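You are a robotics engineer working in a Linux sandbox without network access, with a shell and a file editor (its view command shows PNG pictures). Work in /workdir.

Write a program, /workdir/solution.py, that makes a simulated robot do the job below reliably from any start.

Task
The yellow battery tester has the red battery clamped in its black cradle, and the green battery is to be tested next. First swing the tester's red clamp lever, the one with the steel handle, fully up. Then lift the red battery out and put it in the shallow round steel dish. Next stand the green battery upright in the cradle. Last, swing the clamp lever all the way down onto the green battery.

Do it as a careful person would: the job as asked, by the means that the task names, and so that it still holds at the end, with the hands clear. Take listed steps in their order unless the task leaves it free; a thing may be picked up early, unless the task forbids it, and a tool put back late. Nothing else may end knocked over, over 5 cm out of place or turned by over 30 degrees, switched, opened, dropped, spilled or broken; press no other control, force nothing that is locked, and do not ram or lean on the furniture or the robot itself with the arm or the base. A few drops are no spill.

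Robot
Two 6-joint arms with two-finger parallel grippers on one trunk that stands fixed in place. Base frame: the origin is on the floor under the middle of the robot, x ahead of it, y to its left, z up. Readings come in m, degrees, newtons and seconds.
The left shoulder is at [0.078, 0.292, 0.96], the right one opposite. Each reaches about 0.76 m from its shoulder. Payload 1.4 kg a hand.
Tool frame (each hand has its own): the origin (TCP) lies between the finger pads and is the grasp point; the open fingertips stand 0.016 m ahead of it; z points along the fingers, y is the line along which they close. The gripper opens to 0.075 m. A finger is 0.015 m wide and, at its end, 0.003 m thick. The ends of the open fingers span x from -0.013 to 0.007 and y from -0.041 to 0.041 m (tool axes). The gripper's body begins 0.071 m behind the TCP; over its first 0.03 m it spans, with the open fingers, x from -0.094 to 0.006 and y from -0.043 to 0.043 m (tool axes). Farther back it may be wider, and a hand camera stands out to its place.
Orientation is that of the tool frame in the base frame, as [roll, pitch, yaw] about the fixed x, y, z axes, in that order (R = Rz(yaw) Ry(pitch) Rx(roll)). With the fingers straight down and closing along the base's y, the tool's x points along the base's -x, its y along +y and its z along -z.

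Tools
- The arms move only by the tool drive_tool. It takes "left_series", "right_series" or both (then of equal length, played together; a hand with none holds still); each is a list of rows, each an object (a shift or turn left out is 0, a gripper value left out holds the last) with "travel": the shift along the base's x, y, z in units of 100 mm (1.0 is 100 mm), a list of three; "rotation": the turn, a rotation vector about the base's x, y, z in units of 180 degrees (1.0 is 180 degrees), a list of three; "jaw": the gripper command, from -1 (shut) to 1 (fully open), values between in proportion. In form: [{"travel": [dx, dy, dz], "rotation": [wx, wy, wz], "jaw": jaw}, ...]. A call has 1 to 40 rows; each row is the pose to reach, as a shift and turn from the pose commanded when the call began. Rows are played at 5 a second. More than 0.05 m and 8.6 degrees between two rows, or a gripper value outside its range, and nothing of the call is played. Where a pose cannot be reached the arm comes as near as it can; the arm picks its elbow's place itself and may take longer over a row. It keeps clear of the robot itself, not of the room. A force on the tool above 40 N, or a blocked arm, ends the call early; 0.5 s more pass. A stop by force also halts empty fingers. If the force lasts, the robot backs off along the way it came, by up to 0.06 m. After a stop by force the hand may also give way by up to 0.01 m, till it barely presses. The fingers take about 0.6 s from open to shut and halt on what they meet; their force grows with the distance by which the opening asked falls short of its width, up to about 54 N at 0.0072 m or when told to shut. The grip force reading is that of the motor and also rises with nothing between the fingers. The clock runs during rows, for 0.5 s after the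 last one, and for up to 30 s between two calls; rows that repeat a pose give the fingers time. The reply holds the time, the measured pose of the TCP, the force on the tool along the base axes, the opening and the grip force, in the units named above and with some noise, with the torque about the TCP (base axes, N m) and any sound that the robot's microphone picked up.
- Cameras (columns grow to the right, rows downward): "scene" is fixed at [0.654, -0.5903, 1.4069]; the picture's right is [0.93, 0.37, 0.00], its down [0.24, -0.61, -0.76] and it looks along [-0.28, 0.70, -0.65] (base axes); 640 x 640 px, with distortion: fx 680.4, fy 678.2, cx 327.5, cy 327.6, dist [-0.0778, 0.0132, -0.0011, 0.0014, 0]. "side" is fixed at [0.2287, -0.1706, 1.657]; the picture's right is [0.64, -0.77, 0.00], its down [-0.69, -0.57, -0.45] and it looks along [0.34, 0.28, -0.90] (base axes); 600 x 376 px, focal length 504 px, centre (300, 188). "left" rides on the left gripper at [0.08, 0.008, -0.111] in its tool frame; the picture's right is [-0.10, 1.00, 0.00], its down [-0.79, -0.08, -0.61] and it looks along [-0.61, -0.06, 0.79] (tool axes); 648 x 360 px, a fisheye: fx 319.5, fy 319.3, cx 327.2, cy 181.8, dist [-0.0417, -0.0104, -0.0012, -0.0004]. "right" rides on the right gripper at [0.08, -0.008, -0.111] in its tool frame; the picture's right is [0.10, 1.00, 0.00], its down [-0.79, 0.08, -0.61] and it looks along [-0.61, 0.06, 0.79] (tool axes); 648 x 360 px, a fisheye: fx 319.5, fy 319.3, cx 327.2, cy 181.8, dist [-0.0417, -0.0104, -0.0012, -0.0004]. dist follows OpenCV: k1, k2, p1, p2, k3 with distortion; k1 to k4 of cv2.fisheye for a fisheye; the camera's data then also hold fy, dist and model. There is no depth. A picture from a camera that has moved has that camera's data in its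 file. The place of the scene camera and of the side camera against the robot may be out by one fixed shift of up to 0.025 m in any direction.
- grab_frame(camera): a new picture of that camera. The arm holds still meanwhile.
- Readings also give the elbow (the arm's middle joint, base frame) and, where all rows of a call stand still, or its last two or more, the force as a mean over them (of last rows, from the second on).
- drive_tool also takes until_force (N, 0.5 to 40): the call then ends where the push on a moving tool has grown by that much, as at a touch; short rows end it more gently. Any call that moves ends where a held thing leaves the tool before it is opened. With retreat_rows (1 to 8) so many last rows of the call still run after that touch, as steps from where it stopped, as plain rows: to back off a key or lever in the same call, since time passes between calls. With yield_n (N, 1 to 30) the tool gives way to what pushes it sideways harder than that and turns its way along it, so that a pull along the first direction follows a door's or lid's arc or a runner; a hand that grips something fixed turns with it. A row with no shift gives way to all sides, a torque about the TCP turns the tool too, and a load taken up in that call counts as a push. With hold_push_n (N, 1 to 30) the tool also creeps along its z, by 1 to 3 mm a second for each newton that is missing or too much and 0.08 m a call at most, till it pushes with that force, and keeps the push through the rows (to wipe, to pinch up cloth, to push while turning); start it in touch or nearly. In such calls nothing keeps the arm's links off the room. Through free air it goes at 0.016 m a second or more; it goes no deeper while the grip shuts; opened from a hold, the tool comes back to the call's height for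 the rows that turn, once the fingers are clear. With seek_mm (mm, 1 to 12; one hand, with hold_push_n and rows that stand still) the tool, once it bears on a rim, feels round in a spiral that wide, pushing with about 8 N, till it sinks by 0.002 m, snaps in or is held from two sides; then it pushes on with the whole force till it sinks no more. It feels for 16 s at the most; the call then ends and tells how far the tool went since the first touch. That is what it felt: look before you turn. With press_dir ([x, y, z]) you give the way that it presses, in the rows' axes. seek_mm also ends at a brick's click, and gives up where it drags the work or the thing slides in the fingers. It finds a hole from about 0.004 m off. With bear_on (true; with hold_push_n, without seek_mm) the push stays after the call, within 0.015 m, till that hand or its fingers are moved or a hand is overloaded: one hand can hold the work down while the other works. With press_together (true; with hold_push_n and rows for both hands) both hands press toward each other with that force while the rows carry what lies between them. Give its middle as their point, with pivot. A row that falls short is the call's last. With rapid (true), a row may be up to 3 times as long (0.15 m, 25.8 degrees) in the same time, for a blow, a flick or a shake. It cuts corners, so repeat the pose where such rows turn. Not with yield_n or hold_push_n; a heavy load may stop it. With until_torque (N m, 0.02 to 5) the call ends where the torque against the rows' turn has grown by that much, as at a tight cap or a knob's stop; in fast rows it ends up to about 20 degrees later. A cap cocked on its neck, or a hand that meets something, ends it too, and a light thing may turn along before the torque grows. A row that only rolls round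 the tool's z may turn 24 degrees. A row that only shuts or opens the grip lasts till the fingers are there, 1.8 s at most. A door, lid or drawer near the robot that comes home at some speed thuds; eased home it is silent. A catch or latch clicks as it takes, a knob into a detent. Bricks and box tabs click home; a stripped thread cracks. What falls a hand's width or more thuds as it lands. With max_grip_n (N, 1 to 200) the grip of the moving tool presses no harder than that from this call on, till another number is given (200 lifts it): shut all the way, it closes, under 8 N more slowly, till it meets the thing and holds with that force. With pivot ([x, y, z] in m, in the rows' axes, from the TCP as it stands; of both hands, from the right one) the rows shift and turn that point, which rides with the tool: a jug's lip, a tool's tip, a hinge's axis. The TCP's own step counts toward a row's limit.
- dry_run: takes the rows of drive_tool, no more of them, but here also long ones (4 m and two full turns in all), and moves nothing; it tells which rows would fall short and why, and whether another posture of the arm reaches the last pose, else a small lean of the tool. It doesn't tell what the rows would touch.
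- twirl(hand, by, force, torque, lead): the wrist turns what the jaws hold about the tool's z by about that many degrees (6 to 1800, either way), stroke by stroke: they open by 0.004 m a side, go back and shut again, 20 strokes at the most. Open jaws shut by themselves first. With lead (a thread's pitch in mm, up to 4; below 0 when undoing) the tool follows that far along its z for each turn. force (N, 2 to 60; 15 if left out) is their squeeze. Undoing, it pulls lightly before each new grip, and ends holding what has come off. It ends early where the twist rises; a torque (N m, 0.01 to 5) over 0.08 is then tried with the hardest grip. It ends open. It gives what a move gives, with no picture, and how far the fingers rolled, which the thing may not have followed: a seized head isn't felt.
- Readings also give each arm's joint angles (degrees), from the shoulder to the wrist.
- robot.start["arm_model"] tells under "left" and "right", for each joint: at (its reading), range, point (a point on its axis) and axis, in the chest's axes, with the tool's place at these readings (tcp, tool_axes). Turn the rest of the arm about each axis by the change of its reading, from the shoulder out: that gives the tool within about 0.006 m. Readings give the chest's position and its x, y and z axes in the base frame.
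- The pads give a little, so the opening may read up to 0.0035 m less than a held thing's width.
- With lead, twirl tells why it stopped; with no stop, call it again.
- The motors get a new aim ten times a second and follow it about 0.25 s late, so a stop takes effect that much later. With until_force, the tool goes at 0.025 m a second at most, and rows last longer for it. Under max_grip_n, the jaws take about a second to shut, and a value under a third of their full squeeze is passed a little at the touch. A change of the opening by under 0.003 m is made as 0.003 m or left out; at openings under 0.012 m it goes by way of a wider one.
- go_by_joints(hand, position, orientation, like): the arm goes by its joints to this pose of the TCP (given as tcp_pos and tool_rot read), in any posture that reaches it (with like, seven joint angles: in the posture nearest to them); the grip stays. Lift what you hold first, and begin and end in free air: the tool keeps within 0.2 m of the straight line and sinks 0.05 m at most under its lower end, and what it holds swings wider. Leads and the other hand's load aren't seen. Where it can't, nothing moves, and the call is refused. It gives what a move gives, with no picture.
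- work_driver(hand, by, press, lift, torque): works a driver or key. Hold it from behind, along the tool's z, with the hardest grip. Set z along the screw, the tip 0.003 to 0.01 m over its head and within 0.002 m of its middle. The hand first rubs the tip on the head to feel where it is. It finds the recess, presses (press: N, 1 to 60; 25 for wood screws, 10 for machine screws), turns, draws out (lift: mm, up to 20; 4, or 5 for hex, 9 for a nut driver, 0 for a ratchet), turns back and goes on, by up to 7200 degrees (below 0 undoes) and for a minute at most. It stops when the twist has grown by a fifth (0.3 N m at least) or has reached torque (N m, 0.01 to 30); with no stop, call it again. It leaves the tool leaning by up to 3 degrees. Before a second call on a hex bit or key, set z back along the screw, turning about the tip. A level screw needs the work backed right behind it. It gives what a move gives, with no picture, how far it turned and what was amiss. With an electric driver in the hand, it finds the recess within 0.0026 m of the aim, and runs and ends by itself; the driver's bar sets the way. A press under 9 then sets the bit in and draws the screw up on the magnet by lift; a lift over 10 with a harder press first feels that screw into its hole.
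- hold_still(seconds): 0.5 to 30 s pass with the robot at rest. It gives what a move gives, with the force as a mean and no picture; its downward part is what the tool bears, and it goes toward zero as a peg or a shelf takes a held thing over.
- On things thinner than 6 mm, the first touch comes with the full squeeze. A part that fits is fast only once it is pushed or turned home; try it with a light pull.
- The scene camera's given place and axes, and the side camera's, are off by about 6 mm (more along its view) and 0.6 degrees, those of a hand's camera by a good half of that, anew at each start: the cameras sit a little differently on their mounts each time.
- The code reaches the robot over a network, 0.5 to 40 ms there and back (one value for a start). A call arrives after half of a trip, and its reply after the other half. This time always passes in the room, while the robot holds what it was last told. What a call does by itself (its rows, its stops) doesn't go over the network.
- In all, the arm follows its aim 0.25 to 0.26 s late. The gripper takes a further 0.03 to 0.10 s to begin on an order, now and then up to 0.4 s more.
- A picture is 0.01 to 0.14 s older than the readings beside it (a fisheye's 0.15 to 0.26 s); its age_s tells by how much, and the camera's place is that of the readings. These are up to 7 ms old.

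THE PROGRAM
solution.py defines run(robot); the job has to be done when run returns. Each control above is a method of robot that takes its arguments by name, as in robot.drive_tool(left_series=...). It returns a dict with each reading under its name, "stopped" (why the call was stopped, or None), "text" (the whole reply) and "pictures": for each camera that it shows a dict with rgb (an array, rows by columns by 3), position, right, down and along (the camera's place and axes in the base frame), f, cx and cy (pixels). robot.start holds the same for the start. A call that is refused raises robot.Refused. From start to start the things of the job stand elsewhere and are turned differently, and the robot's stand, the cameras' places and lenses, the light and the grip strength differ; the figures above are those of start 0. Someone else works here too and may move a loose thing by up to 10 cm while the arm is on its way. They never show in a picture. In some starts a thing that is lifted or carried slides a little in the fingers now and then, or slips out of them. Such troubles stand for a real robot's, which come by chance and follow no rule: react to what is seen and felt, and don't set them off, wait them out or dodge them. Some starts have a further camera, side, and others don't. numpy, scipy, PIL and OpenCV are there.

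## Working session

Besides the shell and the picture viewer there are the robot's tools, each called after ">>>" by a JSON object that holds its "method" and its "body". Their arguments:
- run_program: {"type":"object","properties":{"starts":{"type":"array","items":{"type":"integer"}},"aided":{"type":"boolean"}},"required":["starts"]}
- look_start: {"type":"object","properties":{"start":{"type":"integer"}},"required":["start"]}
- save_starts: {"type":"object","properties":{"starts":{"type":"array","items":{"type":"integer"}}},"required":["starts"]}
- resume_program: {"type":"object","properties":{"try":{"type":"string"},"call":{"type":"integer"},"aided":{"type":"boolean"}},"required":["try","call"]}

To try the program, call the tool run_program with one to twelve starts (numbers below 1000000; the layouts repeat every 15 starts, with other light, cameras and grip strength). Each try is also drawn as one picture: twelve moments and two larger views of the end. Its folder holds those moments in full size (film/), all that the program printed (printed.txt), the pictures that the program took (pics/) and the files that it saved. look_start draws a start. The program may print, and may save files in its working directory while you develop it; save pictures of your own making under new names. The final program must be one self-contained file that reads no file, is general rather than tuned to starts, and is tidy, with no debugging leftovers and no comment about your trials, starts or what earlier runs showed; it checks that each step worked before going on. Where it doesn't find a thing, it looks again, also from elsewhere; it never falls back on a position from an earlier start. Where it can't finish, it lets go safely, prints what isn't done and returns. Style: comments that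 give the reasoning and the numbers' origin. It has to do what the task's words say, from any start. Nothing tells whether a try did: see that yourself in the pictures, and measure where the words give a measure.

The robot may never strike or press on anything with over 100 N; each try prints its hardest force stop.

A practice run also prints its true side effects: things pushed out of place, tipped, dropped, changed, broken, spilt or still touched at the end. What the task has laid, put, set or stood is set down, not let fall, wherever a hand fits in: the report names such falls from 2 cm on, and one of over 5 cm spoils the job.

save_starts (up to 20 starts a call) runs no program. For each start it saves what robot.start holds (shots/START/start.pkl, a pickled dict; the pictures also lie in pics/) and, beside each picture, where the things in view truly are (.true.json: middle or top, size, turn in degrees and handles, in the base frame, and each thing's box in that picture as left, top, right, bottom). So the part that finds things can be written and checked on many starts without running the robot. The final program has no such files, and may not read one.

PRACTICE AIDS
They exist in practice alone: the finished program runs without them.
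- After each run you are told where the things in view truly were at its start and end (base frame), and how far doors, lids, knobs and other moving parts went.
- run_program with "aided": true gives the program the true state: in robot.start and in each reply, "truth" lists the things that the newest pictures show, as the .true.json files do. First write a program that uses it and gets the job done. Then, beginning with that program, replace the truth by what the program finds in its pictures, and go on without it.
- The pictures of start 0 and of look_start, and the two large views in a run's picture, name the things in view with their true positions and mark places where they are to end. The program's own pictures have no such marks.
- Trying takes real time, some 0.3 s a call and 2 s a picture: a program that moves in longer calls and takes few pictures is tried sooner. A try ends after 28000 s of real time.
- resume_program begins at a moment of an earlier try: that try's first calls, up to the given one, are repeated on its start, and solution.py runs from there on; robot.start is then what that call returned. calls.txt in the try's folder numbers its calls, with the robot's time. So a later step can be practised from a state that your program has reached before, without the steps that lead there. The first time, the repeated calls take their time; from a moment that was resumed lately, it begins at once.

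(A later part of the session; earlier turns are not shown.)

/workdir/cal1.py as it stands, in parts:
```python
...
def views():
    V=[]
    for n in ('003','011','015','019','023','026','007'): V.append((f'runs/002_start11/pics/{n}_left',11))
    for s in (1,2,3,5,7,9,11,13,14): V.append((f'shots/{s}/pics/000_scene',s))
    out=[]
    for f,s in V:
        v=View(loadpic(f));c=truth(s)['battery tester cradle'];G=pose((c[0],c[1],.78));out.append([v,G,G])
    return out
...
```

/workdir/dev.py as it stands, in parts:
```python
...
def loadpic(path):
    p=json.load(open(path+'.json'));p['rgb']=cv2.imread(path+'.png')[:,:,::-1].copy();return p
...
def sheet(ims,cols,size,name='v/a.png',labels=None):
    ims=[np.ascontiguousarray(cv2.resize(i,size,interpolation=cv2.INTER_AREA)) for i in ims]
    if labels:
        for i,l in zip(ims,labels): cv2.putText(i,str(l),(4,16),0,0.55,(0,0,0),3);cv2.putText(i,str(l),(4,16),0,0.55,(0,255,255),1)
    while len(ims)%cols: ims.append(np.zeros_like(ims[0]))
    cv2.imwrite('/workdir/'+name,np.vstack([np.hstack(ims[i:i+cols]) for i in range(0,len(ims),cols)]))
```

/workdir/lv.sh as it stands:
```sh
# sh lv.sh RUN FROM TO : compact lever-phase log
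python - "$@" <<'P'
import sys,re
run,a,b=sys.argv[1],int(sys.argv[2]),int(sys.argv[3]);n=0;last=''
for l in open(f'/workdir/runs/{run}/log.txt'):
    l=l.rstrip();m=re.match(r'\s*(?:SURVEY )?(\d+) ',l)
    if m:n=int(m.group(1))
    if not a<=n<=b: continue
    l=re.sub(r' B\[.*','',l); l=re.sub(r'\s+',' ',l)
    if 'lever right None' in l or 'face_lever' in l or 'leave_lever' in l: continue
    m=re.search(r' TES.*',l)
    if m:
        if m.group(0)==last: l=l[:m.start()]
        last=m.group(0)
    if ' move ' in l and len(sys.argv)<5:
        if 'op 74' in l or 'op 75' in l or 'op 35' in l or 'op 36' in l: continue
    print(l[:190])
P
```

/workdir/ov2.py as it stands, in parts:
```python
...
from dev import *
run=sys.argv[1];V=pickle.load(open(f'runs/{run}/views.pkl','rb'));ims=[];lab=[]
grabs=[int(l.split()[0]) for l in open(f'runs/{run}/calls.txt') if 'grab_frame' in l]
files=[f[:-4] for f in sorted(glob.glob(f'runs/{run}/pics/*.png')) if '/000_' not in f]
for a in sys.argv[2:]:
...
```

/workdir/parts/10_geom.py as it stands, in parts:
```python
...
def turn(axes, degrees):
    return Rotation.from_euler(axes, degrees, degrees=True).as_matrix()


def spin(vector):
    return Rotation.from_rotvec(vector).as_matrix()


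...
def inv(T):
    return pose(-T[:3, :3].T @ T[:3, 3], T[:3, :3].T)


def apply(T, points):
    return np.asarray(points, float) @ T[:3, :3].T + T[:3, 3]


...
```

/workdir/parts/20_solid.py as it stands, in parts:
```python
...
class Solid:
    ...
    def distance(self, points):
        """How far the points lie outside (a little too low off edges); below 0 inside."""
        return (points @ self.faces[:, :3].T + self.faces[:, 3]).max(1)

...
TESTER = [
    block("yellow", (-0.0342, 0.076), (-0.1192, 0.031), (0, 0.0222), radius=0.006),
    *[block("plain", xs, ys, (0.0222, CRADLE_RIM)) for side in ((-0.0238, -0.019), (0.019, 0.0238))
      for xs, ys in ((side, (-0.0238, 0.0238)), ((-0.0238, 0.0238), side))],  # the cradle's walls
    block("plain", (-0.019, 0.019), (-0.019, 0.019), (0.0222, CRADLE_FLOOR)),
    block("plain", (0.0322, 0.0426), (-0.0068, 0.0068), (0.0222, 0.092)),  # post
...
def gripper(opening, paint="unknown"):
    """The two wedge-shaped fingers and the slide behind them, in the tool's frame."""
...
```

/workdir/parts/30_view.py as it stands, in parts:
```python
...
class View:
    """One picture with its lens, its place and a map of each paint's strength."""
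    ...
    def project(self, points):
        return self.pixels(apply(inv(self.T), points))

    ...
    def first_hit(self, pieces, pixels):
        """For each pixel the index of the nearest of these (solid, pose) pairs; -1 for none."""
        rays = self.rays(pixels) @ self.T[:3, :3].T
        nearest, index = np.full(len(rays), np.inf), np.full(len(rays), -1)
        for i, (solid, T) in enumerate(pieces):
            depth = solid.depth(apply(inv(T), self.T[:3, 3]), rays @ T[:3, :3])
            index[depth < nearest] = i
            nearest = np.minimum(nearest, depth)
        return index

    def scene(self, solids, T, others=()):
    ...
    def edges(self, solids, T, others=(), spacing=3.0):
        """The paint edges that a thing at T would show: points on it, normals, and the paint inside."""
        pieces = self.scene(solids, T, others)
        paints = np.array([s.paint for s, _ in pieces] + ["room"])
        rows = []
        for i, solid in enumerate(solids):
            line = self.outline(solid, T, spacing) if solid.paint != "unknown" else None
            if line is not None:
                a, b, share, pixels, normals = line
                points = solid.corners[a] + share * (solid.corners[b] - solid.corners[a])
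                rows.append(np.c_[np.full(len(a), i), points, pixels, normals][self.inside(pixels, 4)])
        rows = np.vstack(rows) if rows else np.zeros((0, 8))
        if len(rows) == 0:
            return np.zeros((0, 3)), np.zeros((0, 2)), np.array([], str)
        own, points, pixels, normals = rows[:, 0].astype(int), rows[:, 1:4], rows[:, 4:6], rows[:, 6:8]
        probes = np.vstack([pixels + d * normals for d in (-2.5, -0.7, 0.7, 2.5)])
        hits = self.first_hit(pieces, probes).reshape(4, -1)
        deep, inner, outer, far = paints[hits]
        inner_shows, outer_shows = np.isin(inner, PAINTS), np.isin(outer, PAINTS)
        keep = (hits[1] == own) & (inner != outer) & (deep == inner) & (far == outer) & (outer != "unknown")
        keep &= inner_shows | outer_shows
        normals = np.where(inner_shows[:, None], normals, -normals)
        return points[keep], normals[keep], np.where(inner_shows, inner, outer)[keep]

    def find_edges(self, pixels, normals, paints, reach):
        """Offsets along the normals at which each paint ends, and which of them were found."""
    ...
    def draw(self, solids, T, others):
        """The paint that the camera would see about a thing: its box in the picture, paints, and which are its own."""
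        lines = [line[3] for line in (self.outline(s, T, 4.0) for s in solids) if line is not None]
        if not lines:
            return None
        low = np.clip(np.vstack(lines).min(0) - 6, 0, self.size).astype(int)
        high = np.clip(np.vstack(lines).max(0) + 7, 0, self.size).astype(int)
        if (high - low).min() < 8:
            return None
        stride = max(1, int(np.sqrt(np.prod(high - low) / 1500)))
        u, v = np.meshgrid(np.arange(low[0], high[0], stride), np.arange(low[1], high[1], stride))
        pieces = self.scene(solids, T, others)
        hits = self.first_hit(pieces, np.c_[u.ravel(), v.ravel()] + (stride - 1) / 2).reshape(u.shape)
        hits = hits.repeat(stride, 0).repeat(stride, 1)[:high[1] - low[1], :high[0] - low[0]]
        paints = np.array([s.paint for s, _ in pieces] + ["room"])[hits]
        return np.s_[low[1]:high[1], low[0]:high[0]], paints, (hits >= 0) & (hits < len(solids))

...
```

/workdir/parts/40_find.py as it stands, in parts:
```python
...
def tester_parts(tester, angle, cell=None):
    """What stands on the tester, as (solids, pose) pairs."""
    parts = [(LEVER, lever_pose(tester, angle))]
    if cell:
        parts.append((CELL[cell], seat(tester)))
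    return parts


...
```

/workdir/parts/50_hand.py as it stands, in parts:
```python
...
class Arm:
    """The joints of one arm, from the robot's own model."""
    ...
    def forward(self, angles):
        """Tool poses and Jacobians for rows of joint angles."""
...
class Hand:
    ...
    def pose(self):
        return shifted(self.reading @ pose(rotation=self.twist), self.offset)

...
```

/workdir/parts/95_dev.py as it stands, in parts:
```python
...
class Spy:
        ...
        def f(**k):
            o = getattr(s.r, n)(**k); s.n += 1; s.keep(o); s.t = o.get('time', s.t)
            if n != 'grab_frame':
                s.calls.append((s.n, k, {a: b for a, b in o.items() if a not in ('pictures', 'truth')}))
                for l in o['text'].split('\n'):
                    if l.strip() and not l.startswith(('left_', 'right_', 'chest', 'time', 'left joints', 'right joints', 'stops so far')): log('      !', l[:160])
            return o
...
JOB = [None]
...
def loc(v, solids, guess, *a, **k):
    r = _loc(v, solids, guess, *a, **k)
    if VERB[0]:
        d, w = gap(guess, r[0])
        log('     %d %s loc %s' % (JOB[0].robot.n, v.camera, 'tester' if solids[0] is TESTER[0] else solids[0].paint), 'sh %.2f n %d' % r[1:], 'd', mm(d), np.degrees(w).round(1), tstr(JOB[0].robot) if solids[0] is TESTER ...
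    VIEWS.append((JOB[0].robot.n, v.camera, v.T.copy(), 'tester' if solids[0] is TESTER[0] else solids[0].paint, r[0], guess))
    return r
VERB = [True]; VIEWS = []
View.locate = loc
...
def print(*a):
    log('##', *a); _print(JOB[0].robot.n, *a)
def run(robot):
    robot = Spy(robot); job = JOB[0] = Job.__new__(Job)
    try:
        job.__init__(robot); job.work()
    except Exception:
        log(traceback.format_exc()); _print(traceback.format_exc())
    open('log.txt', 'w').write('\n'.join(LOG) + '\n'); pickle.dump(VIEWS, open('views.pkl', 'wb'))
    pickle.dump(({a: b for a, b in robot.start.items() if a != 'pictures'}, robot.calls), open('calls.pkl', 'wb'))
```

View /workdir/v/a.png

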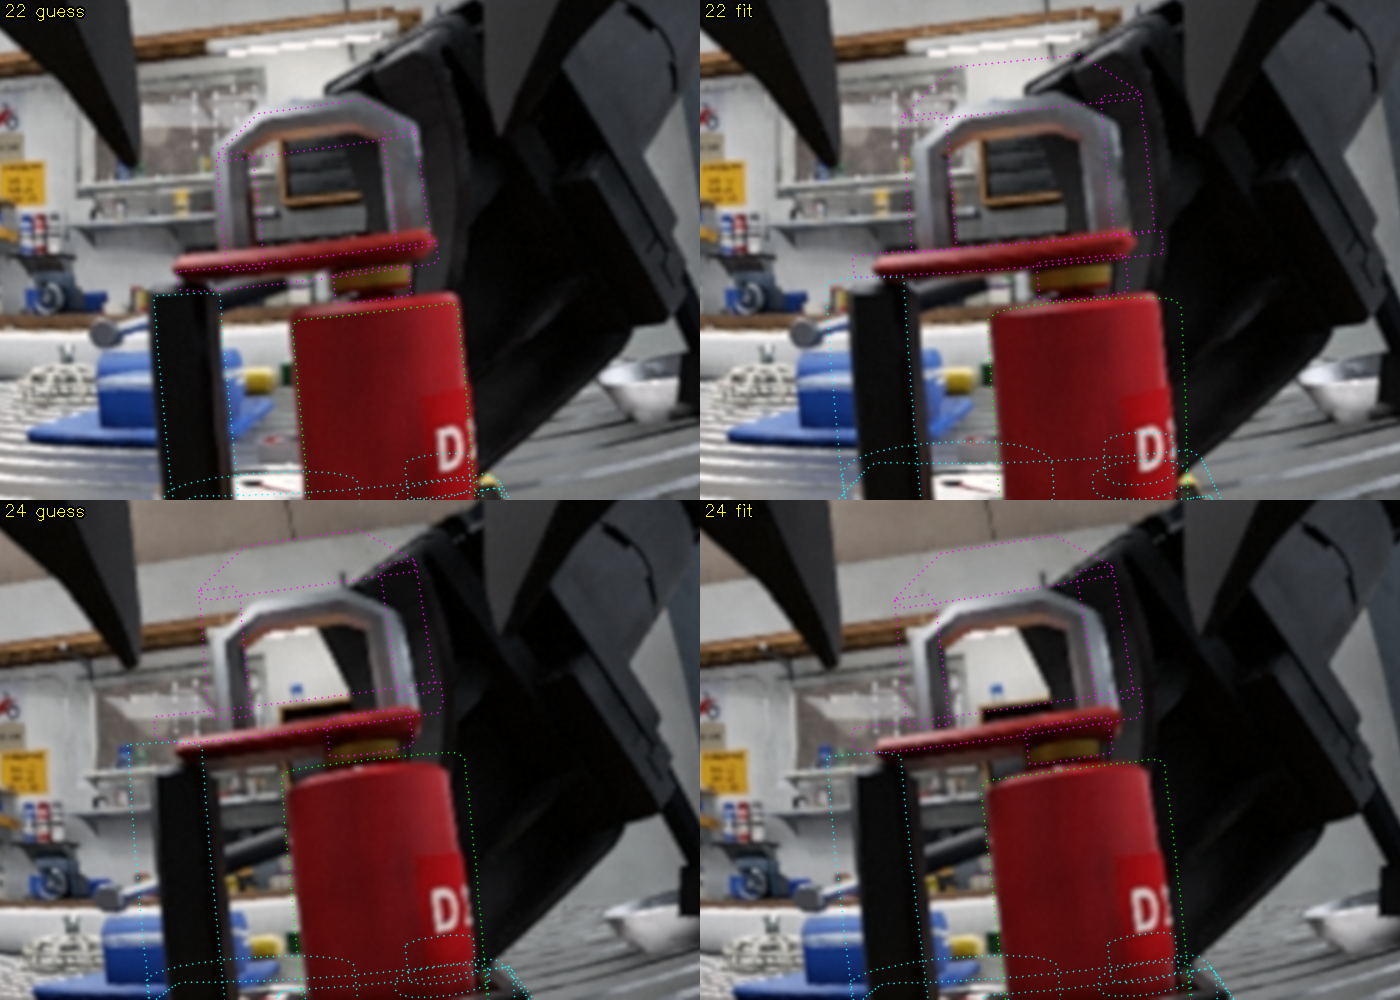

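```bash
cd /workdir; sh lv.sh 020_start32 4 112 a | grep -v "find_cells\|scene loc [rg]\|dish sc" | cut -c1-150 | sed -n '16,200p' | grep -v " r move" | head -90
```

```text
 > stroke [np.float64(1.4196730913310993)]
 > take_lever []
 target tilt 78 yaw 0
 12 t43 l move [-50.5 1.2 120.9] err [-1.3 1.2 -2.2] [ 0.4 0.5 -0.1] F [1. 0. 1.] My 0.04 op 30.5 str
 13 left loc tester sh 0.83 n 128 d [ 9.2 -5.7 -4.2] [ 1.3 0. -1.4] LEV 1.2
 14 t45 l move [-31.1 -0. 119.2] err [ 0.4 -0. -0.2] [-0.1 0. 0.1] F [-3. 3. 0.] My -0.03 op 30.5 str
 15 left loc tester sh 0.84 n 153 d [ 1.7 1.4 -0.4] [-0.2 -0.3 -0.2] LEV 1.2
 16 t47 l move [ -8.9 -1.2 117.1] err [ 1.1 -1.2 2.4] [-0.3 -0.3 -0. ] F [-4. 3. 1.] My 0.02 op 30.5 str
 17 t48 l move [-10.5 1.5 112.7] err [-0.5 1.5 -2. ] [0.4 0.5 0. ] F [-0. -1. 0.] My -0.02 op 30.5 str
 18 t50 l move [-10.7 -1.4 115.7] err [-0.7 -1.4 1. ] [-0.1 -0.3 -0.1] F [-1. 1. 0.] My 0.03 op 30.5 str
 19 grip 7.3 F 52.9
 20 t54 l move [-14.2 -6.3 119.7] err [2.5 1.8 2. ] [ 0.2 -0. -0.1] F [-2. 4. 2.] My -0.16 op 7.3 str [0.3 0.1 0. 0. 0.4 0.6]
 21 t55 l move [ -6.7 -0.8 119.6] err [ 0.4 -0. -0.1] [ 0.2 -0. 0.1] F [-4. 5. 1.] My -0.18 op 7.3 str
 23 t58 l move [-46.1 -0.1 124.7] err [-0.2 0.5 -2.7] [-0.1 0. 0.1] F [ 4. -3. -2.] My -0.01 op 33.2 str
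 24 t66 l move [-29.8 75.3 163.5] err [ 0.1 0.4 -1.5] [0.3 0.1 0.2] F [-5. 2. -1.] My -0.06 op 75.1 str
 25 scene loc tester sh 0.98 n 308 d [ 3.2 -0.3 0.2] [-0. -0. -0.3] LEV 1.2 TES [0.573, -0.083, 0.826] -81.0 t0
 TESTER off home [-4.1 -4.6] 9.7
 26 left loc tester sh 0.87 n 215 d [-18.1 -7. 6.2] [-3.1 2.6 1.7] LEV 1.2 TES [0.573, -0.083, 0.826] -81.0 t0
 26 lever left [1.86, 0.83] LEV 1.2
 > hold_tester []
 28 right loc tester sh 0.93 n 155 d [-3.9 9.2 -5.3] [-0.4 0.2 0.2] LEV 1.2
 30 right loc tester sh 0.96 n 259 d [-0.3 1. 1.1] [-0.2 -0. -0.2] LEV 1.2
 32 right loc tester sh 0.96 n 315 d [0.1 0.5 0.9] [-0. -0.1 -0.1] LEV 1.2
 34 right loc tester sh 0.93 n 335 d [-0.3 0.3 0.2] [ 0.1 -0.1 -0.1] LEV 1.2
 > take_lever []
 target tilt 60 yaw -77
 38 t88 l move [ 1.4 34. 133.8] err [0.6 0.4 1.9] [ 0. -0. -0.3] F [-0. -1. 1.] My 0.04 op 64.0 str
 39 left loc tester sh 0.89 n 150 d [ 0.6 -4.8 0.7] [-1.8 0.9 0.6] LEV 1.2 TES [0.574, -0.083, 0.826] -81.0 t0
 40 t90 l move [ 3.9 19.5 123.6] err [-0.5 0.9 0.7] [-0. -0.1 0. ] F [-4. 3. 0.] My 0.02 op 64.0 str
 41 left loc tester sh 0.81 n 180 d [-1.3 -2.6 0.5] [0.4 0.3 0.1] LEV 1.2
 42 t92 l move [ 9.8 3.4 113.9] err [0.7 3.5 2. ] [-0.1 0.2 -0.1] F [-7. 5. 1.] My -0.10 op 64.0 str
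 43 t94 l move [ 9.5 1.7 110.4] err [ 0.6 1.8 -1.5] [0.1 0.3 0.1] F [-6. 3. 2.] My -0.03 op 64.0 str
 44 t95 l move [ 7.2 1. 108.9] err [-1.5 0.7 -3. ] [0.1 0.2 0.2] F [ 6. -0. -1.] My -0.01 op 64.0 str
 45 t96 l move [ 7.3 1.2 108.3] err [-1.4 0.9 -3.6] [0.1 0.3 0. ] F [-3. 3. -1.] My -0.11 op 64.0 str
 46 t97 l move [ 6.7 1.5 110.2] err [-2.1 1.1 -1.7] [ 0.5 0.5 -0.3] F [-5. 2. -1.] My -0.09 op 64.0 str
 47 grip 47.3 F 53.5
## Trouble: the fingers shut to 47 mm, which isn't the lever's width
 > withdraw []
 49 t102 l move [ 0.7 33.6 143.7] err [ 1.4 -0.6 0. ] [ 0. -0.1 -0. ] F [ 3. -2. -1.] My 0.00 op 73.2 str
 53 t116 l move [-217.9 513.9 250.3] err [1.1 1.4 0.3] [0.2 0.2 0.2] F [-2. -3. -3.] My -0.08 op 73.2 str
 56 scene loc tester sh 0.97 n 311 d [-5.2 -2.9 0.2] [-0. -0. 1.2] LEV 1.2
 56 lever scene [1.44, 0.97] LEV 1.2
SURVEY 56 tester [545.7 -52.4 780. ] 10.7 lev 1.4 {'red': (array([-0.5, 0.5, 56.6]), 0), 'green': (array([ 33.7, 122.4, 29.1]), 1)} dish [-118.4 -196.
 TESTER off home [-9.3 -7.5] 11.0
## Step: swing the lever up
 > work_catch [1]
 58 t138 l move [-33.9 74.4 165.6] err [-3.8 -1.3 0.6] [-0.1 0.1 -0.5] F [-5. 2. -1.] My 0.06 op 73.2 str
 59 left loc tester sh 0.95 n 210 d [-3.5 5.9 -1.4] [ 1.6 -0. -1.3] LEV 1.2 TES [0.569, -0.085, 0.826] -79.0 t0
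 59 lever left [1.29, 0.88] LEV 1.2
 > hold_tester []
 61 right loc tester sh 0.96 n 261 d [-0.1 -0.8 -1.5] [-0.1 0.2 0.3] LEV 1.2
 63 right loc tester sh 0.97 n 312 d [-0.3 0.5 1.1] [ 0. -0.1 -0. ] LEV 1.2
 65 right loc tester sh 0.95 n 330 d [-0.5 0.2 0.4] [ 0. -0. 0.] LEV 1.2
 > take_lever []
 target tilt 60 yaw -82
 69 t160 l move [ 6.9 33.2 134.9] err [ 3.5 -0.5 3.2] [-0. -1. 0.4] F [-6. 1. 0.] My 0.00 op 64.3 str
 70 left loc tester sh 0.83 n 139 d [ 1. -3.5 1.1] [-2.3 0.9 0.7] LEV 1.2
 71 t162 l move [ 4.5 18.7 123.1] err [-1.2 -0.4 0.5] [ 0.1 0.1 -0.3] F [-4. 3. 1.] My 0.01 op 64.3 str
 72 left loc tester sh 0.76 n 184 d [-1.5 -4. 0.8] [-0.1 0.4 0.2] LEV 1.2
 73 t164 l move [ 8.6 -0.2 112.7] err [ 0.2 -0.1 1. ] [ 0.1 0. -0.1] F [-7. 4. 0.] My -0.04 op 64.3 str
 74 grip 40.2 F 53.2
 75 t167 l move [ 7.2 -0.2 111.8] err [ 0.4 1.5 -0.6] [ 0.1 -0.1 0.2] F [-6. 2. -0.] My -0.35 op 40.2 str [ 0. 0.3 -0.2 1.1 -0.7 1.1]
 76 t168 l move [ 8.4 0.5 112.3] err [0.8 0.9 0.2] [-0. 0.2 0.1] F [-6. 2. 1.] My -0.47 op 40.2 str [ 0. 0.2 0.2 1.4 -0.7 1.5]
 77 t169 l move [ 8.6 0.7 113.1] err [0. 0.2 0.6] [-0.2 0.5 0.1] F [-5. 3. -0.] My -0.28 op 40.2 str [ 0. 0.2 0.2 1.8 -0.9 1.9]
 78 t170 l move [ 7.3 1. 114.4] err [-1.6 0.1 1.1] [-0.5 1.8 0.9] F [-5. 2. 1.] My -0.05 op 40.2 str [ 0. 0.3 0.3 2.3 -1.2 1.5]
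 79 t171 l move [ 7.3 1.2 115.6] err [-0.2 0.2 0.9] [-0.6 1.6 0.5] F [-4. 1. 1.] My -0.16 op 40.2 str [ 0. 0.3 0.3 2.8 -1.4 2.5]
 80 t172 l move [ 6.9 1.8 116.8] err [-0.7 0.5 0.9] [-0.8 1.6 0.8] F [-0. 0. 2.] My -0.17 op 40.2 str [ 0. 0.4 0.4 3.4 -1.7 2.6]
 81 t174 l move [ 5.5 2.7 118.7] err [-1.7 0.6 1.6] [-0.8 2.4 1.3] F [-2. 1. 1.] My -0.17 op 40.2 str [ 0. 0.5 0.5 3.7 -1.9 2.2]
 82 t175 l move [ 3.9 3.5 120.4] err [-2. 0.5 1.4] [-0.8 3.3 1.5] F [-0. -0. 1.] My -0.21 op 40.2 str [ 0. 0.5 0.5 4.2 -2.1 2.1]
 83 t176 l move [ 4.8 3. 120.9] err [ 1. -0.3 0.5] [-0.1 -0.3 -0. ] F [-5. 2. -0.] My -0.12 op 40.2 str
 85 t180 l move [ 7.5 41. 138. ] err [-0.4 -0.3 -1.6] [-0. -0. -0.2] F [ 5. -3. 0.] My -0.02 op 66.2 str
 > withdraw []
 89 t194 l move [-201.5 520.1 248.4] err [ 0.7 0.9 -1.6] [-0.3 0.4 0.3] F [-1. -2. -3.] My -0.05 op 66.2 str
 92 scene loc tester sh 0.98 n 302 d [-10.4 0.5 0.3] [-0. -0. 4.8] LEV 16.8
 92 lever scene [17.04, 0.9] LEV 16.8
SURVEY 92 tester [535.2 -51.9 780. ] 15.6 lev 17.0 {'red': (array([-0.5, 0.4, 56.4]), 0), 'green': (array([ 53.8, 115.9, 29.1]), 1)} dish [-123.1 -189
 TESTER off home [-19.8 -7. ] 15.8
## Step: swing the lever up
 94 t218 l move [-74.7 -0.2 155.9] err [ 0.3 -0.1 0.9] [-0.2 -0.2 -0.2] F [-0. -2. 2.] My -0.01 op 75.1 str
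 95 left loc tester sh 0.88 n 148 d [-4.8 30.4 1.9] [ 6.9 3.5 -0.1] LEV 16.8 TES [0.562, -0.082, 0.826] -74.0 t0
## Trouble: the left camera doesn't see the tester where it was
 > withdraw []
 97 t230 l move [-147.7 531. 248.4] err [ 0.3 -0.2 -1.6] [-0.1 0.2 -0. ] F [-1. -3. -2.] My -0.04 op 75.1 str
 98 scene loc tester sh 0.99 n 313 d [-0. -0. 0.3] [-0. -0. 0.] LEV 16.8
 98 lever scene [17.07, 0.9] LEV 16.8
SURVEY 98 tester [535.2 -52. 780. ] 15.6 lev 17.1 {'red': (array([-0.4, 0.4, 56.4]), 0), 'green': (array([ 53.9, 115.9, 29.1]), 1)} dish [-123.2 -189.
 TESTER off home [-19.8 -7. ] 15.8
## Step: swing the lever up
 100 t245 l move [-74.2 -0.1 154.6] err [ 0.8 0.1 -0.4] [-0.3 0.1 -0.1] F [-3. 4. -0.] My 0.03 op 75.1 str
 101 left loc tester sh 0.88 n 149 d [-4.5 30.1 1.8] [ 6.9 3.4 -0.2] LEV 16.8 TES [0.562, -0.082, 0.826] -74.0 t0
```

```bash
cd /workdir; cat t_off.py | head -40; cat > t1.py <<'P'
from dev import *
st,calls=pickle.load(open('runs/020_start30/calls.pkl','rb'))
arm=Arm(st['arm_model']['left'],pose(st['chest position'],np.transpose(st['chest axes'])))
print(np.degrees(arm.at),arm.points,arm.axes)
for e in range(0,50,4):
    q=np.radians([24,60,e,0,90,0.]);T=arm.forward(q[None])[0][0]
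    w=T[:3,3]-0.244*T[:3,2]
    # wrist pitch axis distance from shoulder pitch axis
    Tm=np.eye(4)
    for k in range(3):
        j=pose(rotation=spin((q[k]-arm.at[k])*arm.axes[k]));j[:3,3]=arm.points[k]-j[:3,:3]@arm.points[k]
        if k==1: sh=apply(Tm,arm.points[1]);ax=Tm[:3,:3]@arm.axes[1]
        Tm=Tm@j
    d=apply(Tm,arm.points[3])-sh;d-=ax*(d@ax);print(e,np.linalg.norm(d).round(4))
P
python t1.py; sh lv.sh 020_start32 173 224 a | cut -c1-160 | grep -v "scene loc"
```

```text
# offline smoke test with an ideal arm and the start pictures only
from dev import *
import time
class Rb:
    Refused=KeyError
    def grab_frame(s,camera): return {'pictures':s.start['pictures']}
for s in map(int,sys.argv[1:]):
    rb=Rb();rb.start=pickle.load(open(f'shots/{s}/start.pkl','rb'));t0=time.time()
    j=Job(rb);j.travel=lambda *a,**k:print('travel');j.survey();b=j.bench;tr=truth(s);c=tr['battery tester cradle']
    e=lambda p,q:(1000*((p-b.tester[:3,3])-(q-c+(0,0,.027)))).round()
    print(s,'lev %.1f'%b.angle,[None if b.cells[p] is None else e(b.cells[p][:3,3],tr[p]) for p in b.cells],b.dish is not None and e(b.dish,tr['steel parts dish'])[:2],b.seated('red'),[k for k,v in j.cameras.items() if v is not None],'%.1fs'%(time.time()-t0),end=' ')
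    b.angle=100;t0=time.time();g=j.choose_grip('red');print(g[0].side,g[1],round(g[2]),end=' ');b.cells['red']=None;g=j.choose_grip('green');print(g[0].side,g[1],round(g[2]),'%.1fs'%(time.time()-t0),flush=True)
[23.62  3.83 90.25 86.62 90.44 23.53] [[0.0602 0.3    0.9192]
 [0.0785 0.292  0.9601]
 [0.0947 0.2849 1.2235]
 [0.3224 0.1852 1.2659]
 [0.3578 0.1698 1.1914]
 [0.3213 0.186  1.1566]] [[ 0.      0.     -1.    ]
 [ 0.4008  0.9162  0.    ]
 [ 0.4008  0.9162  0.    ]
 [ 0.4008  0.9162  0.    ]
 [ 0.9161 -0.4008 -0.0122]
 [ 0.0081 -0.012   0.9999]]
0 0.5125
4 0.5143
8 0.5156
12 0.5161
16 0.5161
20 0.5154
24 0.5142
28 0.5122
32 0.5097
36 0.5065
40 0.5027
44 0.4984
48 0.4934
 173 lever scene [97.94, 0.84] LEV 99.6
 find_cells scene green [(array([ -7.3, 124. , 29. ]), np.float64(1.0), np.float64(0.88))]
 173 dish scene [ -90.7 -218.9 0. ] 0.73
SURVEY 173 tester [561.3 -50. 780. ] -0.8 lev 97.9 {'red': (array([-0.4, 0. , 56.1]), 0), 'green': (array([ -7.2, 124. , 29.1]), 1)} dish [ -90.7 -218.9 0. ] cp
 TESTER off home [ 6.3 -5. ] -0.6
## Step: put the red battery in the dish
 > pick ['red']
 grip chosen right (38, np.float64(-18.478857040709176))
 175 t435 r move [-33.8 11.4 118.9] err [1.8 0.1 2.5] [ 0.2 -0.6 -0.1] F [-1. 0. 1.] My -0.01 op 75.1 str
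 176 right loc tester sh 0.97 n 277 d [ 5.4 -7.4 3.9] [-0.7 -1.2 -0.5] LEV 99.6 TES [0.576, -0.088, 0.826] -91.0 t0
 176 right loc red sh 0.95 n 110 d [ 0.3 -0.1 0.4] [-0.1 -0.1 0. ]
 177 t437 r move [-13.9 7.5 93.5] err [3.8 2. 0.3] [ 0.1 -0.8 0. ] F [1. 2. 2.] My 0.05 op 65.1 str
 178 t438 r move [-19.3 4.6 88.6] err [-1.6 -0.9 -4.6] [-0.1 0.4 -0.3] F [ 4. 3. -0.] My 0.01 op 65.1 str
 179 t439 r move [-18.4 5.3 94.8] err [-0.7 -0.2 1.6] [-0. 0.2 0. ] F [ 1. 2. -0.] My 0.01 op 65.1 str
 180 right loc tester sh 0.96 n 320 d [-0.8 0.9 1.3] [ 0.1 0. -0. ] LEV 99.6
 180 right loc red sh 0.89 n 120 d [ 0.2 -0.1 -0.1] [-0.1 -0.2 0. ]
 181 t441 r move [-2.5 -0.7 69.2] err [-2.7 -0.4 -0.2] [-0.4 0.1 -0.2] F [-6. -4. 0.] My 0.02 op 65.1 str
 182 t442 r move [ 1.3 -0.1 70.4] err [1.1 0.2 1. ] [ 0.3 -0.2 0.1] F [-2. -1. 1.] My -0.02 op 65.1 str
 183 right loc tester sh 0.98 n 366 d [-0.5 -0. -0.5] [0.1 0.1 0.2] LEV 99.6
 183 right loc red sh 0.82 n 131 d [ 0.1 0. -0. ] [0.2 0.8 0. ]
 184 t444 r move [ 0.5 2. 70.5] err [0.3 2.2 1.1] [ 0.4 -0.3 0.2] F [-1. -0. 1.] My -0.01 op 65.1 str
 185 grip 32.4 F 52.8
 186 t446 r move [ 0. 0.8 70.4] err [ 0.4 -0.6 0.2] [-0. -0.1 -0.1] F [-2. -1. -0.] My -0.05 op 32.4 str [ 0. -0.5 -0.3 -0.6 0.4 -0. ]
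 187 t448 r move [-0.6 1.6 93.7] err [-0.2 0.2 -2.5] [-0.1 0. -0. ] F [ 0. 0. -4.] My -0.05 op 32.4 str [ 0. -0.5 -0.3 -0.6 0.4 -0. ]
 188 right loc tester sh 0.97 n 297 d [-1.1 1.4 1. ] [-0. -0.1 0.4] LEV 99.6
 188 right loc red sh 0.85 n 102 d [-1.8 0.2 0.1] [ 0.4 -1.1 -0. ]
 held [ 9. -0.4 10.4] axis [-0.608, -0.011, -0.794] foot [ 0.2 0.3 49.8] lean 0.6
 > put_in_dish []
 ! stopped in row 5 (right hand): the held thing left the tool; the commanded pose is now the measured one
## Trouble: the red battery left the fingers
 > withdraw []
 191 t454 r move [-30.6 2.6 144.3] err [-2.8 -0.6 -3.4] [-0.3 0.7 -0. ] F [ 3. 1. -1.] My 0.00 op 25.9 str
 193 t465 r move [-303.8 -374.6 249.5] err [ 2.2 -0.2 -0.5] [0.1 0.1 0. ] F [-2. 3. -3.] My 0.00 op 25.9 str
 194 lever scene [97.78, 0.8] LEV 99.6
 find_cells scene green [(array([ -9.2, 135.6, 17.7]), np.float64(-0.02), np.float64(0.87))]
 194 dish scene [ -92.6 -218.1 0. ] 0.73
SURVEY 194 tester [560.6 -50.3 780. ] -0.5 lev 97.8 {'red': (array([-0.8, -0.7, 55.8]), 0), 'green': (array([ -5.9, 124.4, 29.1]), 1)} dish [ -92.6 -218.1 0. ] 
 TESTER off home [ 5.6 -5.3] -0.3
## Step: put the red battery in the dish
 > pick ['red']
 grip chosen right (54, np.float64(-3.51989644753413))
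 196 t478 r move [-48.5 1.1 107.7] err [ 0.8 -0.7 3.7] [ 0.1 -0.3 0.1] F [-1. 0. 2.] My 0.05 op 74.8 str
 197 right loc tester sh 0.95 n 180 d [ 1.5 -1.8 -1.8] [ 0.3 0.5 -0.8] LEV 99.6 TES [0.576, -0.088, 0.826] -91.0 t0
 197 right loc red sh 0.91 n 103 d [ 1.2 -0. 0.4] [ 0.1 -0.2 0. ]
 198 t480 r move [-24.5 -1.1 86.2] err [-0.6 -1.6 -0.6] [-0.1 0.4 -0. ] F [-4. -2. 1.] My 0.03 op 64.8 str
 199 right loc tester sh 0.96 n 215 d [-0.9 0.6 0.2] [-0. 0. 0.2] LEV 99.6
 199 right loc red sh 0.93 n 122 d [ 0.3 -0.1 -0.1] [-0.2 1.5 0. ]
 200 t482 r move [ 2.6 -0.4 70.5] err [1.8 0.4 1.4] [ 0.4 -0.2 0.1] F [-1. -0. 1.] My 0.03 op 64.8 str
 201 t483 r move [ 1.7 -0.7 69.8] err [0.9 0.2 0.7] [-0. -0.1 0. ] F [0. 0. 2.] My 0.00 op 64.8 str
 202 right loc tester sh 0.92 n 247 d [-0.9 1.1 -0.3] [-0.2 0.1 0.1] LEV 99.6
 202 right loc red sh 0.87 n 123 d [-0.3 -0.1 -0. ] [ 0. -0.1 -0. ]
 203 t484 r move [ 0.5 -1.7 69.8] err [ 0.1 -0.8 0.7] [-0.2 -0. -0.3] F [ 2. 1. -2.] My -0.01 op 64.8 str
 204 grip 30.8 F 53.1
 205 t487 r move [ 0.8 -1.8 70.2] err [ 0.4 -0.2 0.4] [ 0.1 -0.1 -0. ] F [ 3. 1. -0.] My 0.02 op 30.8 str [ 0. -0.5 -0.3 -1. 0.3 -0. ]
 206 t489 r move [ 1.7 -1.8 97.1] err [ 1.3 -0.2 1.3] [ 0.2 -0.2 -0.1] F [ 1. 0. -4.] My -0.09 op 30.8 str [ 0. -0.5 -0.3 -1. 0.3 -0. ]
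 207 right loc tester sh 0.93 n 142 d [0.7 0.6 1.3] [ 0.3 -0.3 0.1] LEV 99.6 TES [0.576, -0.088, 0.826] -90.0 t0
 207 right loc red sh 0.92 n 114 d [-0.2 0.4 1. ] [ 0. -1.2 0. ]
 held [10.4 0.4 7.3] axis [-0.811, -0.003, -0.585] foot [ 1.2 -1.6 54. ] lean 0.2
 > put_in_dish []
 208 t496 r move [ -94. -220.7 83.6] err [-1.7 -2.2 -1.2] [-0.2 0.6 -0.1] F [0. 1. 0.] My 0.04 op 30.5 str [ 0. -0.5 -0.3 -1. 0.3 -0. ]
 209 right loc tester sh 0.91 n 149 d [ 2.4 -2.6 -7.8] [-0.5 0.7 -0.1] LEV 99.6
 209 right loc red sh 0.92 n 129 d [ 0.4 0. -0.3] [-0.7 0. 0. ]
 held [10.4 0.4 7.7] axis [-0.811, 0.008, -0.584] foot [ -97. -218.8 46.2] lean 0.4
 210 dish scene [ -91. -219.6 0. ] 0.65
 211 t498 r move [ -91.1 -220.6 60.8] err [ 0.1 -0.5 -0.2] [-0.4 0.3 -0.2] F [1. 1. 1.] My 0.09 op 30.5 str [ 0. -0.5 -0.3 -1. 0.3 -0. ]
 > lower [0.015]
 212 t500 r move [ -91.9 -221.4 55.9] err [-0.7 -1.3 -0.9] [ 0.1 0. -0.1] F [0. 2. 1.] My 0.11 op 30.5 str [ 0. -0.5 -0.3 -1. 0.3 0. ]
 213 t501 r move [ -90.6 -221.8 52.3] err [ 0.6 -1.7 0.4] [-0. -0.2 -0.4] F [0. 0. 0.] My 0.06 op 30.5 str [ 0.2 -0.5 -0.3 -1. 0.3 0. ]
 214 t502 r move [ -92.3 -219.6 46.9] err [-1.1 0.5 -1.4] [ 0.1 -0.3 0.1] F [ 1. -0. 1.] My 0.08 op 30.5 str [ 0.2 -0.5 -0.3 -1. 0.3 0. ]
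 215 t504 r move [ -89. -220.3 45.5] err [ 2.2 -0.3 2.6] [ 0. -0.9 -0.1] F [-3. -1. 1.] My 0.03 op 30.5 str [ 0.2 -0.4 -0.5 -1. 0.3 0. ]
 216 t505 r move [ -87.1 -219.5 45.5] err [4.1 0.5 4. ] [ 0.1 -1. 0. ] F [-2. -0. 2.] My -0.05 op 30.5 str [ 0.2 -0.3 -0.5 -0.5 0.3 0. ]
 217 t506 r move [ -87.3 -219.5 45.2] err [3.9 0.5 3.7] [ 0.1 -0.9 0. ] F [-1. -0. 3.] My 0.19 op 30.5 str [ 0.2 -0.2 -0.1 -0.1 0.3 0. ]
 > let_stand []
 218 t508 r move [ -87.4 -220.2 45.2] err [-0.1 -0.7 -0. ] [ 0.1 -0.1 -0. ] F [-1. 1. 4.] My 0.20 op 30.5 str
 220 t512 r move [-126.5 -223.9 77.2] err [1.7 0.1 3.2] [ 0.1 -0.7 0.1] F [ 4. -0. -2.] My -0.05 op 56.4 str
 > withdraw []
 222 t522 r move [-306.4 -372.1 247.9] err [ 0.8 0.5 -2.1] [ 0.4 0.4 -0.1] F [-2. 2. -3.] My -0.07 op 56.4 str
 223 lever scene [97.76, 0.77] LEV 99.6
 find_cells scene red [(array([ -88.5, -219.7, 29.5]), np.float64(1.0), np.float64(0.62))]
 find_cells scene green [(array([ -9.1, 135.7, 17.9]), np.float64(-0.02), np.float64(0.87))]
 223 dish scene [ -91.2 -219.3 0. ] 0.65
SURVEY 223 tester [560.6 -50.5 780. ] -0.5 lev 97.8 {'red': (array([ -87. , -221. , 33.1]), 0), 'green': (array([ -5.8, 124.6, 29.1]), 1)} dish [ -91.2 -219.3 0
 TESTER off home [ 5.6 -5.6] -0.3
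## Step: stand the green battery in the cradle
 > pick ['green']
 grip chosen right (45, np.float64(37.03181891215153))
```

```bash
cd /workdir; ls exp; tail -n 30 exp/$(ls -t exp | head -1); grep -n "^1[01][0-9] " runs/020_start31/calls.txt | cut -c1-100 | head -14; cat t_plan.py
```

```text
e1.py
e2.py
e3.py
e4.py
def work(j):
    h=j.right; res=[]
    for y in (-.3,-.15,0.):
      for z in (.83,.89):
        for tilt in (20,45,62):
          for yaw in (0,30,60,85):
            lo,hi=.16,.40; why=''
            for _ in range(6):
                x=(lo+hi)/2; T=pose((x,y,z),aim(tilt,yaw))
                mid=pose((.42,y,z),aim(tilt,yaw))
                rows=[{'travel':(10*d).tolist(),'rotation':(w/np.pi).tolist()} for d,w in (gap(h.reading,mid),gap(h.reading,T))]
                t=j.robot.r.dry_run(right_series=rows)['text']
                if not res and _<3: log(t)
                if 'row 2' in t or 'rows' in t and 'short' in t and 'row 1' not in t: lo=x; why=t
                else: hi=x
            res.append((y,z,tilt,yaw,hi,why)); log(y,z,tilt,yaw,round(hi,3),why[:150].replace('\n',' '))
    pickle.dump(res,open('body.pkl','wb'))
Job.work=work
100:100 216.4 s drive_tool
101:101 217.7 s drive_tool
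102:102 219.0 s drive_tool
103:103 220.3 s drive_tool
104:104 221.4 s drive_tool
105:105 222.8 s drive_tool
106:106 225.3 s drive_tool
107:107 233.9 s drive_tool
108:108 238.0 s drive_tool
109:109 238.0 s grab_frame
110:110 240.3 s grab_frame
111:111 252.2 s drive_tool
112:112 254.1 s drive_tool
113:113 254.1 s grab_frame
# planning test with an ideal arm and ideal sight
from dev import *
import time,copy
class Rb:
    Refused=KeyError
def fake(s,move=None,seed=0,lying=None):
    rb=Rb();rb.start=pickle.load(open(f'shots/{s}/start.pkl','rb'));tr=truth(s);rng=np.random.default_rng(seed)
    Hand.see=lambda *a:None
    j=Job(rb);b=j.bench;c=tr['battery tester cradle'];j.trace=[]
    b.tester=pose((c[0],c[1],BENCH));b.home=b.tester;b.angle=1.2;b.cells={'red':seat(b.tester),'green':cell_pose(np.r_[tr['green'][:2],BENCH+CELL_LENGTH/2],UP)};b.dish=np.r_[tr['steel parts dish'][:2],BENCH]
    if move:
        for _ in range(200):
            a=rng.uniform(0,6.28);d=rng.uniform(.04,.1)*np.array([np.cos(a),np.sin(a),0])
            g=b.cells['green'][:3,3]+d*(move=='green');di=b.dish+d*(move=='dish');T=shifted(b.tester,d*(move=='tester'))
            dist=lambda p:TESTER[0].distance(apply(inv(T),[[p[0],p[1],BENCH+.01]]))[0]
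            if dist(g)>.03 and dist(di)>.07 and apart(g,di)>.09 and di[0]>.27 and g[0]>.25: break
        b.move_tester(T);b.home=T;b.cells['green'][:3,3]=g;b.dish=di
    for h in j.hands:
        h.reply=dict(rb.start);h.located=True
        def mv(*w,h=h,step=.015,touching=False,push=None,torque=None,opening=None):
            ps=between(h.pose,w,step);sp=h.solve([h.pose]+ps)[1]
            if sp[1:].min()<min(sp[0],0)-1.5: raise Trouble('cannot reach')
            j.trace.append((h.side,h.spare(ps).min()))
            T=w[-1].copy()
            if h.carrying and touching: T[2,3]=max(T[2,3],h.floor)
            h.reply[h.side+'_tcp_pos']=T[:3,3];h.reply[h.side+'_tool_rot']=Rotation.from_matrix(T[:3,:3]).as_euler('xyz',degrees=True)
            if opening is not None:h.reply[h.side+'_opening']=opening
        def snd(steps,opening=None,h=h,**k):
            if opening is not None:h.reply[h.side+'_opening']=j.width if h.gripping else opening
        h.move=mv;h.send=snd
    j.survey=j.follow_tester=lambda:None;j.sight=lambda *a,**k:None;j.spot_lever=lambda v:(b.angle,1);j.check_grip=lambda *a:None
    def tc(*a): j.width=.032;return True
    j.track_cell=tc;j.dish_moved=lambda *a:False
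    pl=j.take_lever;ll=j.leave_lever;j.strokes=[];j.stiff=True
    def p2(p,T): j.width=p.width;j.g=p;pl(p,T);j.strokes.append('%s%d'%({PLATE:'P',HANDLE:'H',BOTH_LEGS:'S%d(%d,%d)/'%(bearing(T[:3,2])-bearing(b.tester[:3,0]),1000*(b.tester-b.home)[0,3],bearing(b.tester[:3,0]))}[p],180-lean(T)))
    def l3(t):
        if j.g is BOTH_LEGS: t=14 if t>0 else -20
        elif t: t=max(t,7-b.angle)
        ll(t);j.strokes[-1]+='>%d'%b.angle
    j.take_lever=p2;j.leave_lever=l3
    ht=j.hold_tester
    def h2(a): j.width=0;ht(a);T=j.right.pose;j.strokes.append('[%d/%d y%.0f]'%(180-lean(T),bearing(T[:3,2]),1000*(T-b.tester)[1,3]))
    j.hold_tester=h2
    lo=j.lower
    def l2(h,rest,*a): h.floor=rest[2,3];return lo(h,rest,*a)
    j.lower=l2
    j.fixed_view=j.hand_view=lambda *a:None
    cg=j.choose_grip
    def c2(*a):
        r=cg(*a);j.said.append('%s%d/%d'%(r[0].side[0],r[1],r[2]));return r
    j.choose_grip=c2;j.said=[]
    return j
import dev
if __name__=='__main__':
  move=sys.argv[1] if sys.argv[1]!='-' else None
  for s in (map(int,sys.argv[3:]) if sys.argv[3:] else range(15)):
   for seed in range(int(sys.argv[2])):
    j=fake(s,move,seed+100*s);t0=time.time();b=j.bench;out=[]
    dev.print=lambda *a:out.append(' '.join(map(str,a)))
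    where=' T %s G %s D %s'%(b.tester[:2,3].round(2),(b.cells['green']-b.tester)[:2,3].round(2),b.dish[:2].round(2))
    j.work()
    bad=[o for o in out if not o.startswith(('Step','Done'))]
    if bad or not move: print(s,seed,where,*j.said[:3],*j.strokes[:14],'minspare %.0f'%min(t[1] for t in j.trace),out[out.index(bad[0])-1] if bad else '',bad[:1],len(bad),out[-1],'%.0fs'%(time.time()-t0),flush=True)
```

```bash
cd /workdir; python - <<'P'
p='parts/30_view.py'; s=open(p).read()
s=s.replace('''        """For each pixel the index of the nearest of these (solid, pose) pairs; -1 for none."""''','''        """For each pixel the index of the nearest of these (solid, pose) pairs, -1 for none, and its distance."""''')
s=s.replace('''            nearest = np.minimum(nearest, depth)
        return index
''','''            nearest = np.minimum(nearest, depth)
        return index, nearest
''')
s=s.replace('''        hits = self.first_hit(pieces, probes).reshape(4, -1)
        deep, inner, outer, far = paints[hits]
''','''        hits, depths = (values.reshape(4, -1) for values in self.first_hit(pieces, probes))
        behind = depths > np.linalg.norm(apply(T, points) - self.T[:3, 3], axis=1) + 0.015
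        deep, inner, outer, far = np.where((paints[hits] == "unknown") & behind, "room", paints[hits])
''')
s=s.replace('''(stride - 1) / 2).reshape(u.shape)''','''(stride - 1) / 2)[0].reshape(u.shape)''')
open(p,'w').write(s)
p='parts/95_dev.py'; s=open(p).read()
s=s.replace('''    VIEWS.append((JOB[0].robot.n,''','''    if v.fisheye and VERB[0]:
        def pk(th): return [([(x.paint, x.corners.astype(np.float32)) for x in so], T) for so, T in th]
        FULL.append((JOB[0].robot.n, v.camera, v.T.copy(), pk([(solids, guess)]), a[0], pk(a[1]), a[2:], k, pk(v.blockers), r))
    VIEWS.append((JOB[0].robot.n,''')
s=s.replace("VERB = [True]; VIEWS = []","VERB = [True]; VIEWS = []; FULL = []")
s=s.replace("pickle.dump(VIEWS, open('views.pkl', 'wb'))","pickle.dump(VIEWS, open('views.pkl', 'wb')); pickle.dump(FULL, open('full.pkl', 'wb'))")
open(p,'w').write(s)
P
cat > t1.py <<'P'
from dev import *
run='020_start35';V=pickle.load(open(f'runs/{run}/views.pkl','rb'))
grabs=[int(l.split()[0]) for l in open(f'runs/{run}/calls.txt') if 'grab_frame' in l]
files=[f[:-4] for f in sorted(glob.glob(f'runs/{run}/pics/*.png')) if '/000_' not in f]
st=pickle.load(open('shots/5/start.pkl','rb'))
ims=[]
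for n,op in ((44,.001),(58,.001)):
    _,cam,T,what,F,G=[v for v in V if v[0]==n][0]
    p=loadpic(files[grabs.index(n)]);v=View(p,cam);v.T=T
    mount=inv(pose(st[cam+'_tcp_pos'],turn('xyz',st[cam+'_tool_rot'])))@View(st['pictures'][cam],cam).T
    v.blockers=[(gripper(op),T@inv(mount))]
    oth=tester_parts(F,1.2,'red')
    P,N,C=v.edges(TESTER,F,oth);px=v.project(apply(F,P));o,f=v.find_edges(px,N,C,2)
    im=cv2.resize(np.clip(v.rgb,0,255).astype(np.uint8)[:,:,::-1],None,fx=4,fy=4,interpolation=cv2.INTER_CUBIC)
    for q,a,b in zip(px,o,f): cv2.circle(im,tuple(((q+.5)*4-.5).round().astype(int).tolist()),3,(255,255,0) if b and abs(a)<1.3 else (255,0,255) if b else (0,0,0),-1)
    ims.append(im[::-1,::-1][4*190:4*330,4*190:4*520])
sheet(ims,1,(1320,560))
P
python t1.py
```

```text
(no output)
```

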